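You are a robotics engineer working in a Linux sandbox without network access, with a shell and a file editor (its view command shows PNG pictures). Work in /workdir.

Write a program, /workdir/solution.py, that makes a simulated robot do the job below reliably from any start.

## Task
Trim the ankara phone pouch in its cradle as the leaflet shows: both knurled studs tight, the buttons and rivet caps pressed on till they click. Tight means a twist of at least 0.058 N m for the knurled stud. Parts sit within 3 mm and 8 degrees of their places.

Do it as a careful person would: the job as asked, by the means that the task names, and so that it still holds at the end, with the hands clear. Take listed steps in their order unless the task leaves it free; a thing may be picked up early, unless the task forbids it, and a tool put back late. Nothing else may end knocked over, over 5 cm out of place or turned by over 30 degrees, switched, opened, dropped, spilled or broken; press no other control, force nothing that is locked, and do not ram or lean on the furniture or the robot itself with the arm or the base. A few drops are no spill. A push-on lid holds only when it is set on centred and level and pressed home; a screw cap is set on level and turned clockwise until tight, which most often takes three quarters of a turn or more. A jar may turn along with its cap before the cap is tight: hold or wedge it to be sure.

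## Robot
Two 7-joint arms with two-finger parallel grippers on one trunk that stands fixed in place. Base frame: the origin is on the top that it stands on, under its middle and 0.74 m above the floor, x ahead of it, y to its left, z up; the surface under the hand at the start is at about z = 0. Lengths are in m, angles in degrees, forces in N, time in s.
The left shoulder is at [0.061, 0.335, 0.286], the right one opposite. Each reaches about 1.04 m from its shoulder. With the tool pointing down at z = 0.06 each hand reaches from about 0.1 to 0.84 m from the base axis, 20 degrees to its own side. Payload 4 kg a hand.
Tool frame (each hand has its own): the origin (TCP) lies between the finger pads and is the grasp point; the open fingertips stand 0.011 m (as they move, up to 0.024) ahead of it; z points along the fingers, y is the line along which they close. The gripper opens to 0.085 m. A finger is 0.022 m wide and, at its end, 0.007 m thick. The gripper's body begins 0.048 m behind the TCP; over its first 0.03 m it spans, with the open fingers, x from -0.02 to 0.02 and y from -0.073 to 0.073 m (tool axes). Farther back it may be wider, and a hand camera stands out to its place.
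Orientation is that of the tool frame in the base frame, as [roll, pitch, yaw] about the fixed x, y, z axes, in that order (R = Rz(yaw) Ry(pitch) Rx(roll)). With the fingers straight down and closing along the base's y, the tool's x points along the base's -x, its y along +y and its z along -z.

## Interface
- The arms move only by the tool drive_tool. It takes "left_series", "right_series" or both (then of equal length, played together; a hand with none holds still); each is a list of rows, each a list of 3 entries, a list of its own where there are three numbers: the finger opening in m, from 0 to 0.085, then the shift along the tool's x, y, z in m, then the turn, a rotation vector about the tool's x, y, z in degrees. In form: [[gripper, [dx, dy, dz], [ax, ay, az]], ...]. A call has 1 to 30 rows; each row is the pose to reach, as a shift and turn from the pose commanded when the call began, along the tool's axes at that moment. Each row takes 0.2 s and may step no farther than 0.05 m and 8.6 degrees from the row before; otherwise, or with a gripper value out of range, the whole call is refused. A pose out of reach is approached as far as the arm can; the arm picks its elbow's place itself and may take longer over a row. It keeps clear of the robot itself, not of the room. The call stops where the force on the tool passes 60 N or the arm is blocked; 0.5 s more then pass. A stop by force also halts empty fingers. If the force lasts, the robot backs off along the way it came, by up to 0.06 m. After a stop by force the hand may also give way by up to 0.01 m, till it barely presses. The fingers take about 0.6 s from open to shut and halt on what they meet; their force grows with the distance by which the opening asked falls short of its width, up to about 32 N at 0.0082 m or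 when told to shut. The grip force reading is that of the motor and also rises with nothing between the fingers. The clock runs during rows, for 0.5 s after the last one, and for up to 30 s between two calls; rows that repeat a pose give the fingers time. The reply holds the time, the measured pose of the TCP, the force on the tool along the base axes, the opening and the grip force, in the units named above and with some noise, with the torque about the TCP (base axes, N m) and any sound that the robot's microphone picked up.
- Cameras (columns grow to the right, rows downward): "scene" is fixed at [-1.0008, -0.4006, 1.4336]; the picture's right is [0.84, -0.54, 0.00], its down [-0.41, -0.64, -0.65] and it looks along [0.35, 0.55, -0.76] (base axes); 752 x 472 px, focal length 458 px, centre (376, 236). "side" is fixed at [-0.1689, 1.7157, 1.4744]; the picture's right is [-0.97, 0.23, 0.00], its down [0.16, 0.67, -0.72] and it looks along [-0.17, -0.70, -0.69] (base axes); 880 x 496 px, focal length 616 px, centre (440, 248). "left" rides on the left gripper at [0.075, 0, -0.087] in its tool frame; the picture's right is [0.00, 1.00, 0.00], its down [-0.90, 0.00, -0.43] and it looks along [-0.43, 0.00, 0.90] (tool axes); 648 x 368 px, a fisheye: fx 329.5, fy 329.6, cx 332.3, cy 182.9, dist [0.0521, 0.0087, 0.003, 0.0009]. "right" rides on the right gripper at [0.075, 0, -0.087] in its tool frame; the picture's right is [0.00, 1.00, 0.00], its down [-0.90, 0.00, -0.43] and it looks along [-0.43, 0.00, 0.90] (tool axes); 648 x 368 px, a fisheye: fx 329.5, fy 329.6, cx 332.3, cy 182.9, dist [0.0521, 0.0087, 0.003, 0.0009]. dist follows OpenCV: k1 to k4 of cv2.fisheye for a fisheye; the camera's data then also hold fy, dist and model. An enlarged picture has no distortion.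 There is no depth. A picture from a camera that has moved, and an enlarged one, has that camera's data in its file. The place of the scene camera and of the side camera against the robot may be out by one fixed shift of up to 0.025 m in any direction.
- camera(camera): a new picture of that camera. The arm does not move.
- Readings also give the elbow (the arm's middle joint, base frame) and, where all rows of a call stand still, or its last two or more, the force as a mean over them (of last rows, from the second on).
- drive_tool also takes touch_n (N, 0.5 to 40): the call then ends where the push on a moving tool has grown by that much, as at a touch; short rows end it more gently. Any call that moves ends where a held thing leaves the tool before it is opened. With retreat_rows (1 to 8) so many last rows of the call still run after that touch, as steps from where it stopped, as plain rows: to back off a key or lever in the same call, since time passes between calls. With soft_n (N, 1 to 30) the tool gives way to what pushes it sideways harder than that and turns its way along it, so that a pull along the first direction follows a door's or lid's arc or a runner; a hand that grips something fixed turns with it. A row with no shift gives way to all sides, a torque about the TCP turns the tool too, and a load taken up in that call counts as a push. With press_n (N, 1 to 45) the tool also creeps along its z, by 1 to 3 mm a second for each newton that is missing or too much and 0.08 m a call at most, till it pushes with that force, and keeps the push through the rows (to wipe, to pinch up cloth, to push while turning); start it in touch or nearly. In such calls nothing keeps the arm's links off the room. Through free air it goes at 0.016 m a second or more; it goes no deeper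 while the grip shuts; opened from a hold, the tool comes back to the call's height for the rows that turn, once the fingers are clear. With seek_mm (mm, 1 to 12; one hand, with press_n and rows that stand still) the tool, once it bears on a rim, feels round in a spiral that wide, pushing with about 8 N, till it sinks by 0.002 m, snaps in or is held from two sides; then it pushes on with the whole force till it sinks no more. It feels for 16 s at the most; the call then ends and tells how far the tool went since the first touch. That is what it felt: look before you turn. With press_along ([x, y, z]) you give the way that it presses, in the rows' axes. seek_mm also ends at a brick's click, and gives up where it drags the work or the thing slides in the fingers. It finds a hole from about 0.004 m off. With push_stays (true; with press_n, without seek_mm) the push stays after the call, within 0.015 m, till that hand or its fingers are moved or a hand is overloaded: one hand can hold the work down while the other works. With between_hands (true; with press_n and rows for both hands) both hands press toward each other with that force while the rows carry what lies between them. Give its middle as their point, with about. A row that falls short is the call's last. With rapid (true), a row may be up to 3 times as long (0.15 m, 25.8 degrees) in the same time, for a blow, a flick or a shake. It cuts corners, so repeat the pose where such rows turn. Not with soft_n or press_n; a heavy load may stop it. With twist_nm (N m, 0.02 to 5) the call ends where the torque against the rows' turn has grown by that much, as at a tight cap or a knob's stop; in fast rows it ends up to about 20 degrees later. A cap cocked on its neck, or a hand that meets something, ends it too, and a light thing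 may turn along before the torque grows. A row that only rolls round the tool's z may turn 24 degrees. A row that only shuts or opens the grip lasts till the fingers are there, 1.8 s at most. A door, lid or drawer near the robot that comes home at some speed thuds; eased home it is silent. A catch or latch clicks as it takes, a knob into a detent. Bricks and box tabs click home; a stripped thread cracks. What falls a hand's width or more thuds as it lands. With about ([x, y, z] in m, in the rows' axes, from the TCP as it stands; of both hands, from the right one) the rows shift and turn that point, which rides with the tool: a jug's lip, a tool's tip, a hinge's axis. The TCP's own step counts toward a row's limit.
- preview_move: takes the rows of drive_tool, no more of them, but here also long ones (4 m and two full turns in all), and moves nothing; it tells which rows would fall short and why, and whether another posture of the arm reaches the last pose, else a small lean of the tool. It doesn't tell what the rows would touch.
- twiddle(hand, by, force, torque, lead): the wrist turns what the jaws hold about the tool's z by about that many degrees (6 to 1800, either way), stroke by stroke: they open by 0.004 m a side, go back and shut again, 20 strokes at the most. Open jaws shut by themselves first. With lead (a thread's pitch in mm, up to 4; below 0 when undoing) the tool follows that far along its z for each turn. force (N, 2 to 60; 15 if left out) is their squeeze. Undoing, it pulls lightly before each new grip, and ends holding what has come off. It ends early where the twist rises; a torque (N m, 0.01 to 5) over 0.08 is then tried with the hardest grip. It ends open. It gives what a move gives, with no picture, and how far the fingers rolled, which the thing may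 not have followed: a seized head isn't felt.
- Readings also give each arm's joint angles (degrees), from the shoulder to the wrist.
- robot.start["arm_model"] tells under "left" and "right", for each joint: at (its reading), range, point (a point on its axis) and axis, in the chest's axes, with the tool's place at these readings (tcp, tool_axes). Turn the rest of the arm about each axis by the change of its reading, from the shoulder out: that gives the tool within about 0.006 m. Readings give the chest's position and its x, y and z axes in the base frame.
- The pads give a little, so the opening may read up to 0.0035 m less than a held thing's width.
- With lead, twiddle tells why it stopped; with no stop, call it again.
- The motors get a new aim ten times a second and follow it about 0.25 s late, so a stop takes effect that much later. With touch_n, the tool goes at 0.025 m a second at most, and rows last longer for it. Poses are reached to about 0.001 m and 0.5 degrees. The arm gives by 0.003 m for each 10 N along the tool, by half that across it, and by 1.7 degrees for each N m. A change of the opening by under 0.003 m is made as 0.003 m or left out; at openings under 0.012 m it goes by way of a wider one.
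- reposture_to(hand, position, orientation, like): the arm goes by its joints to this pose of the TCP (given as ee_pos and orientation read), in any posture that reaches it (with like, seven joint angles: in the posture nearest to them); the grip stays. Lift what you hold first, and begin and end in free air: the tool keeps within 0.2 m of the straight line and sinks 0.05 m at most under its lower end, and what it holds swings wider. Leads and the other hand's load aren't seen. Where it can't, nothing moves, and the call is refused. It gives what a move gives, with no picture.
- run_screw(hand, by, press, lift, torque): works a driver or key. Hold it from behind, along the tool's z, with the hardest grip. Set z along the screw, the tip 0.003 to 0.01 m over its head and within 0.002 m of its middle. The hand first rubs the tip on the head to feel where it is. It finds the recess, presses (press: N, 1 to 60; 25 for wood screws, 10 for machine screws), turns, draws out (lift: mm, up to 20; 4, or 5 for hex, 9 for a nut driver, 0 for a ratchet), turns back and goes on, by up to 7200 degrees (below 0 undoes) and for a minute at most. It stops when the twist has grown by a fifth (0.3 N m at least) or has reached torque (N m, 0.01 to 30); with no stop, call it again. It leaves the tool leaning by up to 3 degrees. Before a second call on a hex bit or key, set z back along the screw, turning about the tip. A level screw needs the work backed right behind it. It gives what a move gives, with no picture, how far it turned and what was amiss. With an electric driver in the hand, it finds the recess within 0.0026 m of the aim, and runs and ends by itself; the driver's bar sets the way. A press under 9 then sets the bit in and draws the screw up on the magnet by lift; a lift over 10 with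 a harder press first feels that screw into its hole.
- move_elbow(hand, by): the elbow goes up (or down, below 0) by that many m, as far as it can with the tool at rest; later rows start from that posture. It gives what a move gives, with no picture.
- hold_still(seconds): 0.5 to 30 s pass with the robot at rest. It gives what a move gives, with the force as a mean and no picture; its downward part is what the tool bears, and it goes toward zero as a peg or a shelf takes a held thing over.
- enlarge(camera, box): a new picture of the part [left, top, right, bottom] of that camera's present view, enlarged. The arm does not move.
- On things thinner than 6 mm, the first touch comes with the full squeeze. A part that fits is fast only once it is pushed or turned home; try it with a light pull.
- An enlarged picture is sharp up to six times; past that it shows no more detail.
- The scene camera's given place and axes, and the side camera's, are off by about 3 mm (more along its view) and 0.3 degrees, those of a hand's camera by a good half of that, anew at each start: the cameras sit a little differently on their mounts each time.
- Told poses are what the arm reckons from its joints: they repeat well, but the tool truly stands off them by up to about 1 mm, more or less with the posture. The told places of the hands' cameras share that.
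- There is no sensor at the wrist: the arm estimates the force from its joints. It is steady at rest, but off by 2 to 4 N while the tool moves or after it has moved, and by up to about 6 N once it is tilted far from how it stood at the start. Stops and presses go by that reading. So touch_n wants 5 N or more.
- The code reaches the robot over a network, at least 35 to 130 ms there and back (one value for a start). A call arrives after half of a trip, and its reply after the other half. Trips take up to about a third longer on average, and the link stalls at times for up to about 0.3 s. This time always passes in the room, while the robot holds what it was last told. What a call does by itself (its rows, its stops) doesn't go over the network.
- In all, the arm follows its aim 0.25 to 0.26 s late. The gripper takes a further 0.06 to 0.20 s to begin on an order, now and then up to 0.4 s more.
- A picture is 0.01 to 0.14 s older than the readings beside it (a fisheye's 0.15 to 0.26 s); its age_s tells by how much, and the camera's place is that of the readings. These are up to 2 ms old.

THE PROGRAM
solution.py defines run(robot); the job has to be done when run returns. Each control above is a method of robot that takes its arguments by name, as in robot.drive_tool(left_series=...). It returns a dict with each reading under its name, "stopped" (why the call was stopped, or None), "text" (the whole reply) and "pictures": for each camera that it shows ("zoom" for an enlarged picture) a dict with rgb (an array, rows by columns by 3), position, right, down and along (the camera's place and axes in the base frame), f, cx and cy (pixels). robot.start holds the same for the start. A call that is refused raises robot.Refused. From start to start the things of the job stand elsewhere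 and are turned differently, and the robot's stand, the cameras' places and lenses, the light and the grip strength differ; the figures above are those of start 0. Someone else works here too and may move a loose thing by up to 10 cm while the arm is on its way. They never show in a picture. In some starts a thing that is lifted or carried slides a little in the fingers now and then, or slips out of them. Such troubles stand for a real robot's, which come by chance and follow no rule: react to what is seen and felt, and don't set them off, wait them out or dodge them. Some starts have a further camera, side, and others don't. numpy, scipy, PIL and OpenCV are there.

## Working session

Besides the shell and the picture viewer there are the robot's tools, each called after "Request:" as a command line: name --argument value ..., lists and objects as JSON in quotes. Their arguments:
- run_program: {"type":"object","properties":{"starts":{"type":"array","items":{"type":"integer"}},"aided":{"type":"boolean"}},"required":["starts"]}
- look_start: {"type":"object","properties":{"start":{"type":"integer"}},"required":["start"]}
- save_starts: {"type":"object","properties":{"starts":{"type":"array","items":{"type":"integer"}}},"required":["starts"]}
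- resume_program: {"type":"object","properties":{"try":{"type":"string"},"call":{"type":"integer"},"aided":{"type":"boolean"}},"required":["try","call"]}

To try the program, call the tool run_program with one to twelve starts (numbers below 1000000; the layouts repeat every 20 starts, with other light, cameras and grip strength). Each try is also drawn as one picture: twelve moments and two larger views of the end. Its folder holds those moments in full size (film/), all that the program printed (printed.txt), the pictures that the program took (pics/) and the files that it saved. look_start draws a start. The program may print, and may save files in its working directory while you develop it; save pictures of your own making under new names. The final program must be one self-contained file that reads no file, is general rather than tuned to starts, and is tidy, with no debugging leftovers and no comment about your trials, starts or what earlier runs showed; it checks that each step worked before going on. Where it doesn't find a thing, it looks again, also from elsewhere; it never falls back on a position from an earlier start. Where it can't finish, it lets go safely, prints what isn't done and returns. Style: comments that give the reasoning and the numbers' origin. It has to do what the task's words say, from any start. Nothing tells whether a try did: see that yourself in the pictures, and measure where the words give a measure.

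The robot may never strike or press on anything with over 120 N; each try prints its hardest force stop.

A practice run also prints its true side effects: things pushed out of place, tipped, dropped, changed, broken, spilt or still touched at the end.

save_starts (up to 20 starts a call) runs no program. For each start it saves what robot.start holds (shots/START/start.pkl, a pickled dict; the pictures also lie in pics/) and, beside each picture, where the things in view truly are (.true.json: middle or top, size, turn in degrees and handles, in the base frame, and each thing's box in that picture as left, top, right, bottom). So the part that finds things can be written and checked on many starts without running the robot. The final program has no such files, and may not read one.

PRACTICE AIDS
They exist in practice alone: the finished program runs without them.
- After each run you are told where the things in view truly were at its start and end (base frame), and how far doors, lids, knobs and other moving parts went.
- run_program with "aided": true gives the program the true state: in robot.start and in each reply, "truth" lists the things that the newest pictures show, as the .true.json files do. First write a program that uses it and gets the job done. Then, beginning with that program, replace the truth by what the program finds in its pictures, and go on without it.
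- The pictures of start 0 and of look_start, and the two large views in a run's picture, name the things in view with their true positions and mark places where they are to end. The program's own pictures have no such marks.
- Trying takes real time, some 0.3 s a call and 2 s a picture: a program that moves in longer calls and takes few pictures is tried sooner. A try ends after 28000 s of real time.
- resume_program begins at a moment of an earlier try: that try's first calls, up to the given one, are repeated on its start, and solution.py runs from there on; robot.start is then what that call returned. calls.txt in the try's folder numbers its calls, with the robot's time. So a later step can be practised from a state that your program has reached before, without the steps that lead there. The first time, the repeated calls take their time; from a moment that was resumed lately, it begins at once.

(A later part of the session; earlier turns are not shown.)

Request:
run_program --starts '[130,131,132,133,134,135,136,137,138,139]'

```text
start 130: the program ran to its end; ended at 1051 s after 559 calls; force stops 0; side effects: none; picture: runs/037_start130/film.png
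truly, at the start (base frame, m): dotted pocket band middle [0.377, 0.34, 0.019], turned -90.0 degrees; yellow closing tab middle [0.287, -0.041, 0.019], turned -90.0 degrees; strap loop middle [0.362, -0.024, 0.019], turned -90.0 degrees; strap loop middle [0.362, -0.119, 0.019], turned -90.0 degrees; knurled stud middle [0.4, -0.14, 0.015], turned -103.0 degrees; knurled stud middle [0.241, -0.138, 0.015], turned -63.0 degrees; rivet cap middle [0.407, 0.415, 0.021], turned -90.0 degrees; rivet cap middle [0.352, 0.415, 0.021], turned -90.0 degrees; large button middle [0.287, -0.115, 0.023], turned -90.0 degrees; green covered button middle [0.272, 0.36, 0.022], turned -90.0 degrees; orange covered button middle [0.272, 0.415, 0.022], turned -90.0 degrees; white covered button middle [0.272, 0.305, 0.022], turned -90.0 degrees; stiffened phone pouch middle [0.302, 0.15, 0.025], turned -90.0 degrees; pouch work board middle [0.342, 0.15, 0.01], turned -90.0 degrees; pouch leaflet middle [0.6, 0.199, 0.133], turned -88.0 degrees; folded green pouch middle [0.26, 0.75, 0.009], turned -86.0 degrees
truly, at the end (base frame, m): dotted pocket band middle [0.303, 0.209, 0.029], turned -90.0 degrees; yellow closing tab middle [0.303, 0.097, 0.029], turned -90.0 degrees; strap loop middle [0.337, 0.094, 0.029], turned -91.0 degrees; strap loop middle [0.269, 0.094, 0.029], turned -89.0 degrees; knurled stud middle [0.268, 0.098, 0.037], turned -111.0 degrees; knurled stud middle [0.338, 0.098, 0.037], turned -65.0 degrees; rivet cap middle [0.269, 0.209, 0.035], turned -90.0 degrees; rivet cap middle [0.337, 0.209, 0.035], turned -90.0 degrees; large button middle [0.303, 0.113, 0.037], turned -90.0 degrees; green covered button middle [0.272, 0.16, 0.032], turned -90.0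 degrees; orange covered button middle [0.303, 0.16, 0.032], turned -90.0 degrees; white covered button middle [0.334, 0.16, 0.032], turned -90.0 degrees; folded green pouch middle [0.26, 0.75, 0.009], turned -86.0 degrees; folded orange pouch middle [0.16, 0.715, 0.009], turned -96.0 degrees; coiled strap middle [0.061, 0.731, 0.009], turned 90.0 degrees; pink mailer right lid wing middle [0.283, 0.943, 0.002], turned to 0.0 degrees (shut 90.0, open 0.0)
truly, parts that move: pink mailer right lid wing turns from 90 (shut) to 0 (open) degrees: 0 at the start, 0 to 0 on the way, 0 at the end
The pouch is trimmed.

start 131: the program ran to its end; ended at 1126 s after 636 calls; force stops 0; side effects: none; picture: runs/037_start131/film.png
truly, at the start (base frame, m): dotted pocket band middle [0.327, 0.34, 0.019], turned -90.0 degrees; yellow closing tab middle [0.237, -0.041, 0.019], turned -90.0 degrees; strap loop middle [0.312, -0.024, 0.019], turned -90.0 degrees; strap loop middle [0.312, -0.119, 0.019], turned -90.0 degrees; knurled stud middle [0.445, 0.025, 0.006], turned -28.0 degrees; knurled stud middle [0.11, -0.017, 0.006], turned -147.0 degrees; rivet cap middle [0.357, 0.415, 0.021], turned -90.0 degrees; rivet cap middle [0.302, 0.415, 0.021], turned -90.0 degrees; large button middle [0.237, -0.115, 0.023], turned -90.0 degrees; green covered button middle [0.222, 0.36, 0.022], turned -90.0 degrees; orange covered button middle [0.222, 0.415, 0.022], turned -90.0 degrees; white covered button middle [0.222, 0.305, 0.022], turned -90.0 degrees; pouch leaflet middle [0.565, 0.15, 0.133], turned -90.0 degrees; pouch work board middle [0.292, 0.15, 0.01], turned -90.0 degrees; stiffened phone pouch middle [0.252, 0.15, 0.025], turned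 -90.0 degrees; folded green pouch middle [0.21, 0.75, 0.009], turned -86.0 degrees
truly, at the end (base frame, m): dotted pocket band middle [0.253, 0.209, 0.029], turned -90.0 degrees; yellow closing tab middle [0.253, 0.097, 0.029], turned -90.0 degrees; strap loop middle [0.288, 0.094, 0.029], turned -90.0 degrees; strap loop middle [0.217, 0.094, 0.029], turned -91.0 degrees; knurled stud middle [0.218, 0.098, 0.037], turned -112.0 degrees; knurled stud middle [0.288, 0.099, 0.037], turned -163.0 degrees; rivet cap middle [0.219, 0.209, 0.035], turned -90.0 degrees; rivet cap middle [0.287, 0.209, 0.035], turned -92.0 degrees; large button middle [0.253, 0.113, 0.037], turned -90.0 degrees; green covered button middle [0.222, 0.16, 0.032], turned -164.0 degrees; orange covered button middle [0.253, 0.16, 0.032], turned -91.0 degrees; white covered button middle [0.284, 0.16, 0.032], turned -90.0 degrees; folded green pouch middle [0.21, 0.75, 0.009], turned -86.0 degrees; folded orange pouch middle [0.11, 0.715, 0.009], turned -96.0 degrees
The pouch is trimmed.

start 132: the program ran to its end; ended at 1253 s after 677 calls; force stops 0; side effects: none; picture: runs/037_start132/film.png
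truly, at the start (base frame, m): dotted pocket band middle [0.377, 0.34, 0.019], turned -90.0 degrees; yellow closing tab middle [0.287, -0.041, 0.019], turned -90.0 degrees; strap loop middle [0.362, -0.024, 0.019], turned -90.0 degrees; strap loop middle [0.362, -0.119, 0.019], turned -90.0 degrees; knurled stud middle [0.491, 0.213, 0.006], turned -5.0 degrees; knurled stud middle [0.164, -0.097, 0.006], turned -80.0 degrees; rivet cap middle [0.407, 0.415, 0.021], turned -90.0 degrees; rivet cap middle [0.352, 0.415, 0.021], turned -90.0 degrees; large button middle [0.287, -0.115, 0.023], turned -90.0 degrees; green covered button middle [0.272, 0.36, 0.022], turned -90.0 degrees; orange covered button middle [0.272, 0.415, 0.022], turned -90.0 degrees; white covered button middle [0.272, 0.305, 0.022], turned -90.0 degrees; stiffened phone pouch middle [0.302, 0.15, 0.025], turned -90.0 degrees; pouch work board middle [0.342, 0.15, 0.01], turned -90.0 degrees; pouch leaflet middle [0.615, 0.16, 0.133], turned -91.0 degrees; folded green pouch middle [0.26, 0.75, 0.009], turned -86.0 degrees
truly, at the end (base frame, m): dotted pocket band middle [0.302, 0.209, 0.029], turned -90.0 degrees; yellow closing tab middle [0.303, 0.097, 0.029], turned -88.0 degrees; strap loop middle [0.338, 0.095, 0.029], turned -89.0 degrees; strap loop middle [0.269, 0.093, 0.029], turned -89.0 degrees; knurled stud middle [0.338, 0.098, 0.037], turned -104.0 degrees; knurled stud middle [0.268, 0.097, 0.037], turned -98.0 degrees; rivet cap middle [0.268, 0.208, 0.035], turned -89.0 degrees; rivet cap middle [0.336, 0.209, 0.035], turned -91.0 degrees; large button middle [0.303, 0.113, 0.037], turned -90.0 degrees; green covered button middle [0.271, 0.159, 0.032], turned 169.0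 degrees; orange covered button middle [0.302, 0.16, 0.032], turned -90.0 degrees; white covered button middle [0.333, 0.16, 0.032], turned -90.0 degrees; folded green pouch middle [0.26, 0.75, 0.009], turned -86.0 degrees; folded orange pouch middle [0.16, 0.715, 0.009], turned -96.0 degrees; coiled strap middle [0.06, 0.731, 0.009], turned 90.0 degrees; pink mailer right lid wing middle [0.283, 0.943, 0.002], turned to 0.0 degrees (shut 90.0, open 0.0)
truly, parts that move: pink mailer right lid wing turns from 90 (shut) to 0 (open) degrees: 0 at the start, 0 to 0 on the way, 0 at the end
The pouch is trimmed.

start 133: the program ran to its end; ended at 1082 s after 574 calls; force stops 0; side effects: none; picture: runs/037_start133/film.png
truly, at the start (base frame, m): dotted pocket band middle [0.377, 0.34, 0.019], turned -90.0 degrees; yellow closing tab middle [0.287, -0.041, 0.019], turned -90.0 degrees; strap loop middle [0.362, -0.024, 0.019], turned -90.0 degrees; strap loop middle [0.362, -0.119, 0.019], turned -90.0 degrees; knurled stud middle [0.406, -0.158, 0.015], turned 53.0 degrees; knurled stud middle [0.229, -0.075, 0.015], turned 32.0 degrees; rivet cap middle [0.407, 0.415, 0.021], turned -90.0 degrees; rivet cap middle [0.352, 0.415, 0.021], turned -90.0 degrees; large button middle [0.287, -0.115, 0.023], turned -90.0 degrees; green covered button middle [0.272, 0.36, 0.022], turned -90.0 degrees; orange covered button middle [0.272, 0.415, 0.022], turned -90.0 degrees; white covered button middle [0.272, 0.305, 0.022], turned -90.0 degrees; stiffened phone pouch middle [0.302, 0.15, 0.025], turned -90.0 degrees; pouch work board middle [0.342, 0.15, 0.01], turned -90.0 degrees; pouch leaflet middle [0.61, 0.123, 0.133], turned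 -84.0 degrees; folded green pouch middle [0.26, 0.75, 0.009], turned -86.0 degrees
truly, at the end (base frame, m): dotted pocket band middle [0.303, 0.208, 0.029], turned -90.0 degrees; yellow closing tab middle [0.303, 0.096, 0.029], turned -90.0 degrees; strap loop middle [0.337, 0.093, 0.029], turned -90.0 degrees; strap loop middle [0.269, 0.093, 0.029], turned -89.0 degrees; knurled stud middle [0.268, 0.097, 0.037], turned 35.0 degrees; knurled stud middle [0.338, 0.098, 0.037], turned 11.0 degrees; rivet cap middle [0.269, 0.208, 0.035], turned -87.0 degrees; rivet cap middle [0.337, 0.209, 0.035], turned -90.0 degrees; large button middle [0.303, 0.113, 0.037], turned -90.0 degrees; green covered button middle [0.272, 0.159, 0.032], turned -90.0 degrees; orange covered button middle [0.303, 0.16, 0.032], turned -91.0 degrees; white covered button middle [0.334, 0.16, 0.032], turned -90.0 degrees; folded green pouch middle [0.26, 0.75, 0.009], turned -86.0 degrees; folded orange pouch middle [0.16, 0.715, 0.009], turned -96.0 degrees; coiled strap middle [0.06, 0.731, 0.009], turned 90.0 degrees; pink mailer right lid wing middle [0.283, 0.943, 0.002], turned to 0.0 degrees (shut 90.0, open 0.0)
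truly, parts that move: pink mailer right lid wing turns from 90 (shut) to 0 (open) degrees: 0 at the start, 0 to 0 on the way, 0 at the end
The pouch is trimmed.

start 134: the program ran to its end; ended at 1560 s after 927 calls; force stops 0; side effects: none; picture: runs/037_start134/film.png
truly, at the start (base frame, m): dotted pocket band middle [0.377, 0.39, 0.019], turned -90.0 degrees; yellow closing tab middle [0.287, 0.009, 0.019], turned -90.0 degrees; strap loop middle [0.362, 0.026, 0.019], turned -90.0 degrees; strap loop middle [0.362, -0.069, 0.019], turned -90.0 degrees; knurled stud middle [0.214, 0.247, 0.015], turned -151.0 degrees; knurled stud middle [0.249, -0.097, 0.015], turned -35.0 degrees; rivet cap middle [0.407, 0.465, 0.021], turned -90.0 degrees; rivet cap middle [0.352, 0.465, 0.021], turned -90.0 degrees; large button middle [0.287, -0.065, 0.023], turned -90.0 degrees; green covered button middle [0.272, 0.41, 0.022], turned -90.0 degrees; orange covered button middle [0.272, 0.465, 0.022], turned -90.0 degrees; white covered button middle [0.272, 0.355, 0.022], turned -90.0 degrees; stiffened phone pouch middle [0.302, 0.2, 0.025], turned -90.0 degrees; pouch work board middle [0.342, 0.2, 0.01], turned -90.0 degrees; pouch leaflet middle [0.609, 0.281, 0.133], turned -87.0 degrees; folded green pouch middle [0.26, 0.8, 0.009], turned -86.0 degrees
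truly, at the end (base frame, m): dotted pocket band middle [0.302, 0.259, 0.029], turned -90.0 degrees; yellow closing tab middle [0.302, 0.148, 0.029], turned -89.0 degrees; strap loop middle [0.268, 0.145, 0.029], turned -90.0 degrees; strap loop middle [0.338, 0.145, 0.029], turned -89.0 degrees; knurled stud middle [0.338, 0.149, 0.037], turned -170.0 degrees; knurled stud middle [0.268, 0.148, 0.037], turned -52.0 degrees; rivet cap middle [0.268, 0.259, 0.035], turned -90.0 degrees; rivet cap middle [0.336, 0.26, 0.035], turned -90.0 degrees; large button middle [0.303, 0.163, 0.037], turned -90.0 degrees; green covered button middle [0.271, 0.21, 0.032], turned -91.0 degrees; orange covered button middle [0.302, 0.21, 0.032], turned -91.0 degrees; white covered button middle [0.333, 0.211, 0.032], turned -90.0 degrees; folded green pouch middle [0.26, 0.8, 0.009], turned -86.0 degrees; folded orange pouch middle [0.16, 0.765, 0.009], turned -96.0 degrees; coiled strap middle [0.06, 0.781, 0.009], turned 90.0 degrees
Mishap: no loose strap loop is to be seen
Mishap: no loose strap loop is to be seen
Mishap: no loose strap loop is to be seen
Mishap: no loose strap loop is to be seen
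Mishap: no loose strap loop is to be seen
The pouch is trimmed.

start 135: the program ran to its end; ended at 1253 s after 665 calls; force stops 0; side effects: none; picture: runs/037_start135/film.png
truly, at the start (base frame, m): dotted pocket band middle [0.377, 0.39, 0.019], turned -90.0 degrees; yellow closing tab middle [0.287, 0.009, 0.019], turned -90.0 degrees; strap loop middle [0.362, 0.026, 0.019], turned -90.0 degrees; strap loop middle [0.362, -0.069, 0.019], turned -90.0 degrees; knurled stud middle [0.186, -0.045, 0.006], turned -70.0 degrees; knurled stud middle [0.425, 0.105, 0.015], turned -157.0 degrees; rivet cap middle [0.407, 0.465, 0.021], turned -90.0 degrees; rivet cap middle [0.352, 0.465, 0.021], turned -90.0 degrees; large button middle [0.287, -0.065, 0.023], turned -90.0 degrees; green covered button middle [0.272, 0.41, 0.022], turned -90.0 degrees; orange covered button middle [0.272, 0.465, 0.022], turned -90.0 degrees; white covered button middle [0.272, 0.355, 0.022], turned -90.0 degrees; stiffened phone pouch middle [0.302, 0.2, 0.025], turned -90.0 degrees; pouch work board middle [0.342, 0.2, 0.01], turned -90.0 degrees; pouch leaflet middle [0.61, 0.234, 0.133], turned -86.0 degrees; folded green pouch middle [0.26, 0.8, 0.009], turned -86.0 degrees
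truly, at the end (base frame, m): dotted pocket band middle [0.303, 0.26, 0.029], turned -90.0 degrees; yellow closing tab middle [0.303, 0.147, 0.029], turned -90.0 degrees; strap loop middle [0.339, 0.145, 0.029], turned -89.0 degrees; strap loop middle [0.269, 0.144, 0.029], turned -88.0 degrees; knurled stud middle [0.268, 0.148, 0.037], turned -171.0 degrees; knurled stud middle [0.338, 0.149, 0.037], turned -169.0 degrees; rivet cap middle [0.269, 0.259, 0.035], turned -90.0 degrees; rivet cap middle [0.337, 0.26, 0.035], turned -90.0 degrees; large button middle [0.303, 0.163, 0.037], turned -90.0 degrees; green covered button middle [0.272, 0.21, 0.032], turned -90.0 degrees; orange covered button middle [0.303, 0.21, 0.032], turned -90.0 degrees; white covered button middle [0.334, 0.211, 0.032], turned -89.0 degrees; folded green pouch middle [0.26, 0.8, 0.009], turned -86.0 degrees; folded orange pouch middle [0.16, 0.765, 0.009], turned -96.0 degrees; coiled strap middle [0.06, 0.781, 0.009], turned 90.0 degrees
Mishap: the knurled stud is no longer where it was
The pouch is trimmed.

start 136: the program ran to its end; ended at 1058 s after 573 calls; force stops 0; side effects: none; picture: runs/037_start136/film.png
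truly, at the start (base frame, m): dotted pocket band middle [0.377, 0.34, 0.019], turned -90.0 degrees; yellow closing tab middle [0.287, -0.041, 0.019], turned -90.0 degrees; strap loop middle [0.362, -0.024, 0.019], turned -90.0 degrees; strap loop middle [0.362, -0.119, 0.019], turned -90.0 degrees; knurled stud middle [0.25, -0.148, 0.015], turned -41.0 degrees; knurled stud middle [0.437, -0.034, 0.015], turned -41.0 degrees; rivet cap middle [0.407, 0.415, 0.021], turned -90.0 degrees; rivet cap middle [0.352, 0.415, 0.021], turned -90.0 degrees; large button middle [0.287, -0.115, 0.023], turned -90.0 degrees; green covered button middle [0.272, 0.36, 0.022], turned -90.0 degrees; orange covered button middle [0.272, 0.415, 0.022], turned -90.0 degrees; white covered button middle [0.272, 0.305, 0.022], turned -90.0 degrees; stiffened phone pouch middle [0.302, 0.15, 0.025], turned -90.0 degrees; pouch work board middle [0.342, 0.15, 0.01], turned -90.0 degrees; pouch leaflet middle [0.609, 0.077, 0.133], turned -89.0 degrees; folded green pouch middle [0.26, 0.75, 0.009], turned -86.0 degrees
truly, at the end (base frame, m): dotted pocket band middle [0.303, 0.209, 0.029], turned -89.0 degrees; yellow closing tab middle [0.304, 0.097, 0.029], turned -90.0 degrees; strap loop middle [0.339, 0.094, 0.029], turned -89.0 degrees; strap loop middle [0.269, 0.093, 0.029], turned -90.0 degrees; knurled stud middle [0.269, 0.098, 0.037], turned -63.0 degrees; knurled stud middle [0.339, 0.098, 0.037], turned -60.0 degrees; rivet cap middle [0.269, 0.209, 0.035], turned -88.0 degrees; rivet cap middle [0.337, 0.209, 0.035], turned -90.0 degrees; large button middle [0.304, 0.113, 0.037], turned -90.0 degrees; green covered button middle [0.272, 0.16, 0.032], turned -89.0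 degrees; orange covered button middle [0.303, 0.16, 0.032], turned -90.0 degrees; white covered button middle [0.334, 0.16, 0.032], turned -90.0 degrees; folded green pouch middle [0.26, 0.75, 0.009], turned -86.0 degrees; folded orange pouch middle [0.16, 0.715, 0.009], turned -96.0 degrees; coiled strap middle [0.06, 0.731, 0.009], turned 90.0 degrees; pink mailer right lid wing middle [0.283, 0.943, 0.002], turned to 0.0 degrees (shut 90.0, open 0.0)
truly, parts that move: pink mailer right lid wing turns from 90 (shut) to 0 (open) degrees: 0 at the start, 0 to 0 on the way, 0 at the end
The pouch is trimmed.

start 137: the program did not end by itself; ended at 366 s after 246 calls; force stops 0; side effects: none; picture: runs/037_start137/film.png
truly, at the start (base frame, m): dotted pocket band middle [0.377, 0.39, 0.019], turned -90.0 degrees; yellow closing tab middle [0.287, 0.009, 0.019], turned -90.0 degrees; strap loop middle [0.362, 0.026, 0.019], turned -90.0 degrees; strap loop middle [0.362, -0.069, 0.019], turned -90.0 degrees; knurled stud middle [0.421, 0.102, 0.015], turned 44.0 degrees; knurled stud middle [0.494, 0.134, 0.006], turned 81.0 degrees; rivet cap middle [0.407, 0.465, 0.021], turned -90.0 degrees; rivet cap middle [0.352, 0.465, 0.021], turned -90.0 degrees; large button middle [0.287, -0.065, 0.023], turned -90.0 degrees; green covered button middle [0.272, 0.41, 0.022], turned -90.0 degrees; orange covered button middle [0.272, 0.465, 0.022], turned -90.0 degrees; white covered button middle [0.272, 0.355, 0.022], turned -90.0 degrees; stiffened phone pouch middle [0.302, 0.2, 0.025], turned -90.0 degrees; pouch work board middle [0.342, 0.2, 0.01], turned -90.0 degrees; pouch leaflet middle [0.615, 0.2, 0.133], turned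 -90.0 degrees; folded green pouch middle [0.26, 0.8, 0.009], turned -86.0 degrees
truly, at the end (base frame, m): dotted pocket band middle [0.377, 0.39, 0.019], turned -90.0 degrees; yellow closing tab middle [0.287, 0.009, 0.019], turned -90.0 degrees; strap loop middle [0.362, 0.026, 0.019], turned -90.0 degrees; strap loop middle [0.362, -0.069, 0.019], turned -90.0 degrees; knurled stud middle [0.421, 0.102, 0.015], turned 44.0 degrees; knurled stud middle [0.494, 0.134, 0.006], turned 81.0 degrees; rivet cap middle [0.407, 0.465, 0.021], turned -90.0 degrees; rivet cap middle [0.352, 0.465, 0.021], turned -90.0 degrees; large button middle [0.287, -0.065, 0.023], turned -90.0 degrees; green covered button middle [0.272, 0.41, 0.022], turned -90.0 degrees; orange covered button middle [0.272, 0.465, 0.022], turned -90.0 degrees; white covered button middle [0.272, 0.355, 0.022], turned -90.0 degrees; stiffened phone pouch middle [0.302, 0.2, 0.025], turned -90.0 degrees; pouch work board middle [0.342, 0.2, 0.01], turned -90.0 degrees; folded green pouch middle [0.26, 0.8, 0.009], turned -86.0 degrees; folded orange pouch middle [0.16, 0.765, 0.009], turned -96.0 degrees
Mishap: the right camera does not make out the pins
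Mishap: the right camera does not make out the pins
Mishap: the right camera does not make out the pins
Mishap: the right camera does not make out the pins

start 138: the program ran to its end; ended at 1037 s after 547 calls; force stops 0; side effects: none; picture: runs/037_start138/film.png
truly, at the start (base frame, m): dotted pocket band middle [0.377, 0.34, 0.019], turned -90.0 degrees; yellow closing tab middle [0.287, -0.041, 0.019], turned -90.0 degrees; strap loop middle [0.362, -0.024, 0.019], turned -90.0 degrees; strap loop middle [0.362, -0.119, 0.019], turned -90.0 degrees; knurled stud middle [0.217, -0.006, 0.015], turned -33.0 degrees; knurled stud middle [0.109, -0.002, 0.006], turned 44.0 degrees; rivet cap middle [0.407, 0.415, 0.021], turned -90.0 degrees; rivet cap middle [0.352, 0.415, 0.021], turned -90.0 degrees; large button middle [0.287, -0.115, 0.023], turned -90.0 degrees; green covered button middle [0.272, 0.36, 0.022], turned -90.0 degrees; orange covered button middle [0.272, 0.415, 0.022], turned -90.0 degrees; white covered button middle [0.272, 0.305, 0.022], turned -90.0 degrees; pouch leaflet middle [0.613, 0.078, 0.133], turned -87.0 degrees; pouch work board middle [0.342, 0.15, 0.01], turned -90.0 degrees; stiffened phone pouch middle [0.302, 0.15, 0.025], turned -90.0 degrees; folded green pouch middle [0.26, 0.75, 0.009], turned -86.0 degrees
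truly, at the end (base frame, m): dotted pocket band middle [0.303, 0.21, 0.029], turned -89.0 degrees; yellow closing tab middle [0.304, 0.098, 0.029], turned -89.0 degrees; strap loop middle [0.338, 0.095, 0.029], turned -90.0 degrees; strap loop middle [0.269, 0.095, 0.029], turned -90.0 degrees; knurled stud middle [0.339, 0.098, 0.037], turned -44.0 degrees; knurled stud middle [0.269, 0.098, 0.037], turned 16.0 degrees; rivet cap middle [0.269, 0.209, 0.035], turned -88.0 degrees; rivet cap middle [0.337, 0.209, 0.035], turned -90.0 degrees; large button middle [0.304, 0.113, 0.037], turned -90.0 degrees; green covered button middle [0.272, 0.16, 0.032], turned -89.0 degrees; orange covered button middle [0.303, 0.16, 0.032], turned -90.0 degrees; white covered button middle [0.334, 0.16, 0.032], turned -92.0 degrees; folded green pouch middle [0.26, 0.75, 0.009], turned -86.0 degrees; folded orange pouch middle [0.16, 0.715, 0.009], turned -96.0 degrees; coiled strap middle [0.061, 0.731, 0.009], turned 90.0 degrees; pink mailer right lid wing middle [0.283, 0.943, 0.002], turned to 0.0 degrees (shut 90.0, open 0.0)
truly, parts that move: pink mailer right lid wing turns from 90 (shut) to 0 (open) degrees: 0 at the start, 0 to 0 on the way, 0 at the end
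The pouch is trimmed.

start 139: the program ran to its end; ended at 1051 s after 565 calls; force stops 0; side effects: none; picture: runs/037_start139/film.png
truly, at the start (base frame, m): dotted pocket band middle [0.377, 0.34, 0.019], turned -90.0 degrees; yellow closing tab middle [0.287, -0.041, 0.019], turned -90.0 degrees; strap loop middle [0.362, -0.024, 0.019], turned -90.0 degrees; strap loop middle [0.362, -0.119, 0.019], turned -90.0 degrees; knurled stud middle [0.365, 0.281, 0.015], turned -85.0 degrees; knurled stud middle [0.224, -0.039, 0.015], turned -113.0 degrees; rivet cap middle [0.407, 0.415, 0.021], turned -90.0 degrees; rivet cap middle [0.352, 0.415, 0.021], turned -90.0 degrees; large button middle [0.287, -0.115, 0.023], turned -90.0 degrees; green covered button middle [0.272, 0.36, 0.022], turned -90.0 degrees; orange covered button middle [0.272, 0.415, 0.022], turned -90.0 degrees; white covered button middle [0.272, 0.305, 0.022], turned -90.0 degrees; stiffened phone pouch middle [0.302, 0.15, 0.025], turned -90.0 degrees; pouch leaflet middle [0.611, 0.104, 0.133], turned -96.0 degrees; pouch work board middle [0.342, 0.15, 0.01], turned -90.0 degrees; folded green pouch middle [0.26, 0.75, 0.009], turned -86.0 degrees
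truly, at the end (base frame, m): dotted pocket band middle [0.302, 0.209, 0.029], turned -90.0 degrees; yellow closing tab middle [0.303, 0.098, 0.029], turned -90.0 degrees; strap loop middle [0.338, 0.095, 0.029], turned -89.0 degrees; strap loop middle [0.268, 0.094, 0.029], turned -89.0 degrees; knurled stud middle [0.338, 0.099, 0.037], turned -116.0 degrees; knurled stud middle [0.268, 0.098, 0.037], turned -127.0 degrees; rivet cap middle [0.268, 0.209, 0.035], turned -88.0 degrees; rivet cap middle [0.336, 0.21, 0.035], turned -90.0 degrees; large button middle [0.303, 0.113, 0.037], turned -90.0 degrees; green covered button middle [0.272, 0.16, 0.032], turned -90.0 degrees; orange covered button middle [0.303, 0.16, 0.032], turned -90.0 degrees; white covered button middle [0.334, 0.161, 0.032], turned -90.0 degrees; folded green pouch middle [0.26, 0.75, 0.009], turned -86.0 degrees; folded orange pouch middle [0.16, 0.715, 0.009], turned -96.0 degrees; coiled strap middle [0.061, 0.731, 0.009], turned 90.0 degrees; pink mailer right lid wing middle [0.283, 0.943, 0.002], turned to 0.0 degrees (shut 90.0, open 0.0)
truly, parts that move: pink mailer right lid wing turns from 90 (shut) to 0 (open) degrees: 0 at the start, 0 to 0 on the way, 0 at the end
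The pouch is trimmed.
```

```bash
cd /workdir && ls runs/037_start137 && cat runs/037_start137/printed.txt | tail -20 && tail -15 runs/037_start137/calls.txt | cut -c1-250 && ls runs/037_start137/pics | wc -l && ls dev dev/src && wc -l dev/src/*
```

```text
calls.txt
film
film.png
pics
printed.txt
solution.py
Mishap: the right camera does not make out the pins
Mishap: the right camera does not make out the pins
Mishap: the right camera does not make out the pins
Mishap: the right camera does not make out the pins
232 351.5 s enlarge
233 351.7 s preview_move
234 355.6 s drive_tool
235 355.7 s enlarge
236 359.3 s drive_tool
237 359.4 s preview_move
238 363.1 s drive_tool
239 363.2 s camera
240 363.2 s enlarge
241 363.3 s enlarge
242 363.4 s preview_move
243 365.3 s drive_tool
244 365.4 s camera
245 365.4 s enlarge
246 365.5 s enlarge
230
dev:
alt
ba.py
base.py
build.sh
capset.py
capview.py
collect.py
dd.py
ds.py
ed.py
f_all.pkl
f_hole.pkl
f_old.pkl
f_sky.pkl
f_sky2.pkl
fail.sh
mont.py
mounts.pkl
pins.py
pn.py
proto.py
rp.py
seg.sh
set_green.pkl
set_large.pkl
set_orange.pkl
set_rivet.pkl
set_white.pkl
sheet.py
sheet2.py
sol.py
sol14.py
sol_keep.py
solution_v13.py
solution_v15.py
src
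src_v1
src_v10
src_v11
src_v12
src_v13
src_v14
src_v15
src_v2
src_v3
src_v4
src_v5
src_v6
src_v7
src_v8
src_v9
t_655.py
t_band.py
t_btnhole.py
t_cap.py
t_capdbg.py
t_capfit.py
t_caps.py
t_capsel.py
t_capsel2.py
t_capshow.py
t_capsits.py
t_close.py
t_dims.py
t_dims2.py
t_drop.py
t_false.py
t_large.py
t_lean.py
t_loc.py
t_meas.py
t_miss.py
t_miss2.py
t_navy.py
t_nom.py
t_plan.py
t_plan2.py
t_pouch.py
t_rank.py
t_rehole.py
t_seam.py
t_sits.py
t_survey.py
t_survey2.py
tc.sh
td.sh
trace.py
x003.npy
x_band.py
x_caps.py
x_drag.py
x_drops.py
x_flat.py
x_round.py
x_sink.py

dev/src:
00_head.py
10_parts.py
20_view.py
25_find.py
30_pouch.py
40_hand.py
50_plan.py
60_job.py
    82 dev/src/00_head.py
   121 dev/src/10_parts.py
   108 dev/src/20_view.py
   373 dev/src/25_find.py
   152 dev/src/30_pouch.py
   273 dev/src/40_hand.py
   342 dev/src/50_plan.py
   600 dev/src/60_job.py
  2051 total
```

View /workdir/runs/037_start137/film.png

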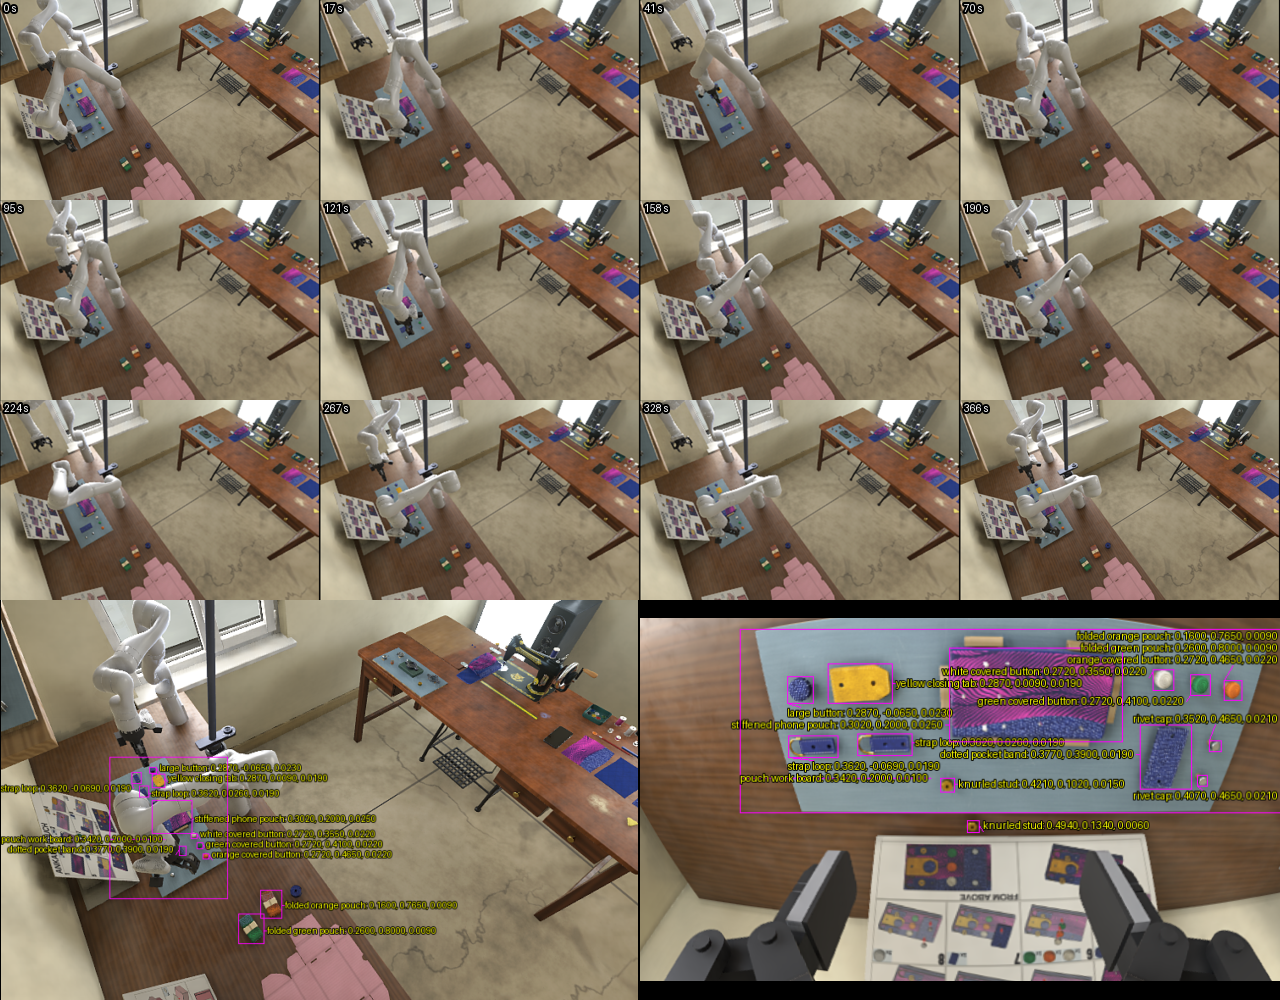

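```bash
cd /workdir && for d in runs/037_*; do echo $d $(stat -c '%y' $d/solution.py | cut -c12-19) $(stat -c '%y' $d/film.png | cut -c12-19) $(ls -t $d/pics | head -1 | xargs -I{} stat -c '%y' $d/pics/{} | cut -c12-19) $(ls -tr $d/pics | head -1 | xargs -I{} stat -c '%y' $d/pics/{} | cut -c12-19); done; nproc; uptime; cat dev/src/30_pouch.py; grep -n "make out the pins" dev/src/*
```

```text
runs/037_start130 05:20:59 00:00:00 00:00:00 00:00:00
runs/037_start131 05:21:39 00:00:00 00:00:00 00:00:00
runs/037_start132 05:20:29 00:00:00 00:00:00 00:00:00
runs/037_start133 05:21:07 00:00:00 00:00:00 00:00:00
runs/037_start134 05:20:28 00:00:00 00:00:00 00:00:00
runs/037_start135 05:20:29 00:00:00 00:00:00 00:00:00
runs/037_start136 05:21:06 00:00:00 00:00:00 00:00:00
runs/037_start137 05:20:23 00:00:00 00:00:00 00:00:00
runs/037_start138 05:21:08 00:00:00 00:00:00 00:00:00
runs/037_start139 05:21:35 00:00:00 00:00:00 00:00:00
2
 09:13:38 up 1 day, 10:19,  0 users,  load average: 0.00, 0.00, 0.00


# ------------------------------------------------------------------------------- pouch

def spot_pouch(views):
    """The pouch's pose to a few mm, from pictures of the whole table."""
    table = grid(Pose.level(0.35, 0.1, POUCH_Z), 0.3, 0.55, 4 * MM)
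    found = candidates(views, CLOTH, table, 1)
    if not found or found[0][0] < 0.4:
        return None
    points = grid(found[0][1], 0.12, 0.08, 1.5 * MM)
    plans = [view.plan(points) for view in views]
    cloth, navy = (sum(colour_map(rgb, colour, 1.5 * MM) * shown for rgb, shown in plans)
                   / np.maximum(sum(shown for _, shown in plans), 1) for colour in ("cloth", "navy"))
    score, yaw = match_shape(cloth.astype(np.float32), CLOTH.cloud, 1.5 * MM, range(-9, 10))
    best = np.unravel_index(score.argmax(), score.shape)
    rows = len(navy) // 2
    end = 0 if navy[rows:].sum() > navy[:rows].sum() else 180
    return Pose.level(*points[best], found[0][1].yaw + yaw[best] + end)


def fit_pins(view, guess):
    """The pouch's pose as one close picture of its bare pins shows it."""
    tries = [slide_outline([view], PINS, guess @ Pose.level(0, 0, 0, yaw), 8 * MM, 0.6 * MM)
             for yaw in range(-5, 6)]
    pose = max(tries, key=lambda t: t[0])[1]
    tries = [slide_outline([view], PINS, pose.nudged(np.array([0, 0, rise, 0, 0, yaw])), 2 * MM)
             for yaw in (-0.5, 0, 0.5) for rise in (-2 * MM, 0, 2 * MM)]
    pose = fit_outline([view], PINS, max(tries, key=lambda t: t[0])[1], SLIDE + RISE + SPIN)[1]
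    return fit_outline([view], PINS, pose, FREE)


def solve_mount(views, poses):
    """The correction of a camera's mount that makes its views of the pins agree.

    An error of the mount turns with the wrist while the pouch stays, so views at several
    yaws tell the two apart.  Gives the correction, the pouch's pose and the misfit in m.
    """
    marks = PINS.cloud[::12]
    pixels = [view.project(pose.place(marks)) for view, pose in zip(views, poses)]
    start = Pose.level(*poses[0].at[:2], POUCH_Z, poses[0].yaw)

    def unpack(x):
        return (Pose(np.zeros(3)).nudged(np.r_[x[:3] * MM, x[3:6]]),
                start.nudged(np.array([x[6] * MM, x[7] * MM, 0, 0, 0, x[8]])))

    def misfit(x):
        mount, pouch = unpack(x)
        errors = []
        for view, seen in zip(views, pixels):
            view.remount(mount)
            error = (view.project(pouch.place(marks)) - seen) / view.scale(pouch.at) / MM
            errors.append(error[view.inside(seen)].ravel())
        # The mount is within about 2 mm and 0.2 degrees of what is told.
        return np.concatenate(errors + [x[:3] / 2, x[3:6] / 0.2])

    best = least_squares(misfit, np.zeros(9))
    return (*unpack(best.x), float(np.sqrt(np.mean(misfit(best.x)[:-6] ** 2))) * MM)


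class Pouch:
    """Where the pouch lies.  It has about 1 mm of play in its cradle, and its pins get
    covered, so it is found anew before each step by the print on its cloth."""

    STEP, HALF = 0.2 * MM, (0.089, 0.049)

    def __init__(self, pose):
        self.pose = pose
        self.marks, self.looks = np.zeros((0, 3)), np.zeros((0, 128), np.float32)
        self.print = 0.0

    def pattern(self, view, pose):
        """The print seen from above, if the pouch lay at pose, with the light evened out."""
        rgb, shown = view.plan(grid(pose, *self.HALF, self.STEP))
        log = np.log(rgb[..., 0].astype(np.float32) + 15.0)
        return (log - cv2.GaussianBlur(log, (0, 0), 15)) * shown, shown

    def features(self, view, pose):
        """Places on the pouch's top, in its frame, and looks of spots in the print."""
        pattern, shown = self.pattern(view, pose)
        spots, looks = cv2.SIFT_create(2500).detectAndCompute(
            np.clip(128 + 110 * pattern, 0, 255).astype(np.uint8),
            cv2.erode(shown.astype(np.uint8), np.ones((15, 15))))
        marks = np.reshape([(*spot.pt, 0) for spot in spots], (-1, 3)) * self.STEP - [*self.HALF, 0]
        return marks, looks if spots else self.looks[:0]

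    def raised(self, view, marks, heights):
        """Where marks that seem to lie on the pouch's top are, if they lie so much higher."""
        eye = self.pose.local(view.camera.at)
        return marks + (eye - marks) * np.reshape(heights, (-1, 1)) / eye[2]

    def learn(self, view, pose):
        marks, looks = self.features(view, pose)
        self.marks, self.looks = np.r_[self.marks, marks], np.r_[self.looks, looks]
        self.print = self.print + self.pattern(view, pose)[0]

    def learn_patch(self, view, place):
        """Takes the dots on a flat part for marks too, since it hides those under it."""
        marks, looks = self.features(view, self.pose)
        marks = self.raised(view, marks, place.kind.size[2])
        on_it = (abs(marks - np.multiply(place.seat, MM)) < place.kind.size / 2)[:, :2].all(1)
        self.marks, self.looks = np.r_[self.marks, marks[on_it]], np.r_[self.looks, looks[on_it]]

    def without_print(self, view):
        """The view with the bare print painted out, which leaves what lies on the pouch.

        The band and the large button are of the same cloth as the pouch's stripe.  A view too
        coarse to recognise the print loses the whole top.
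        """
        twin = copy.copy(self)
        if not twin.locate(view):
            return view.painted(view.cover(CLOTH, self.pose))
        seen, known = (cv2.GaussianBlur(image, (0, 0), 2.5)
                       for image in (self.pattern(view, twin.pose)[0], self.print))
        both, a, b = (cv2.GaussianBlur(product, (0, 0), 1.6 * MM / self.STEP)
                      for product in (seen * known, seen ** 2, known ** 2))
        bare = cv2.morphologyEx((both > 0.6 * np.sqrt(a * b)).astype(np.uint8), cv2.MORPH_OPEN,
                                np.ones((15, 15)))
        pixels = view.project(grid(twin.pose, *self.HALF, self.STEP)[bare > 0]).round().astype(int)
        mask = np.zeros(view.rgb.shape[:2], np.uint8)
        mask[tuple(pixels[view.inside(pixels)].T[::-1])] = 1
        return view.painted(cv2.dilate(mask, np.ones((5, 5))))

    def locate(self, view, reach=8 * MM):
        """Updates the pose from a close picture; tells whether the print was recognised."""
        if not len(self.marks):
            return False
        marks, looks = self.features(view, self.pose)
        pairs, tree = [], cKDTree(self.marks[:, :2])
        for mark, look, near in zip(marks, looks, tree.query_ball_point(marks[:, :2], reach)):
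            unlike = np.linalg.norm(self.looks[near] - look, axis=1)
            if near and unlike.min() < 200:
                pairs.append((self.marks[near[unlike.argmin()]], mark))
        if len(pairs) < 40:
            return False
        known, seen = np.array(pairs).transpose(1, 0, 2)
        seen = self.raised(view, seen, known[:, 2])
        motion, agree = cv2.estimateAffinePartial2D(known[:, :2] / MM, seen[:, :2] / MM,
                                                    ransacReprojThreshold=0.25)
        # A few marks in a cluster would give the turn and the scale badly: it takes as much as
        # 40 of them that lie 15 mm from their middle.
        known = known[agree[:, 0] > 0]
        if len(known) < 40 or norm(known - known.mean(0)) < math.sqrt(40) * 15 * MM:
            return False
        # A print that looks too large lies nearer the camera: the scale gives the height.
        scale, yaw = np.hypot(*motion[:, 0]), math.degrees(math.atan2(motion[1, 0], motion[0, 0]))
        middle = self.pose.place([*motion[:, 2] * MM, 0.0])
        at = view.camera.at + (middle - view.camera.at) / scale
        if abs(at[2] - POUCH_Z) > 4 * MM:
            return False
        self.pose = Pose.level(*at, self.pose.yaw + yaw)
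        return True
dev/src/60_job.py:175:        raise Trouble(f"the {hand.side} camera does not make out the pins")
```

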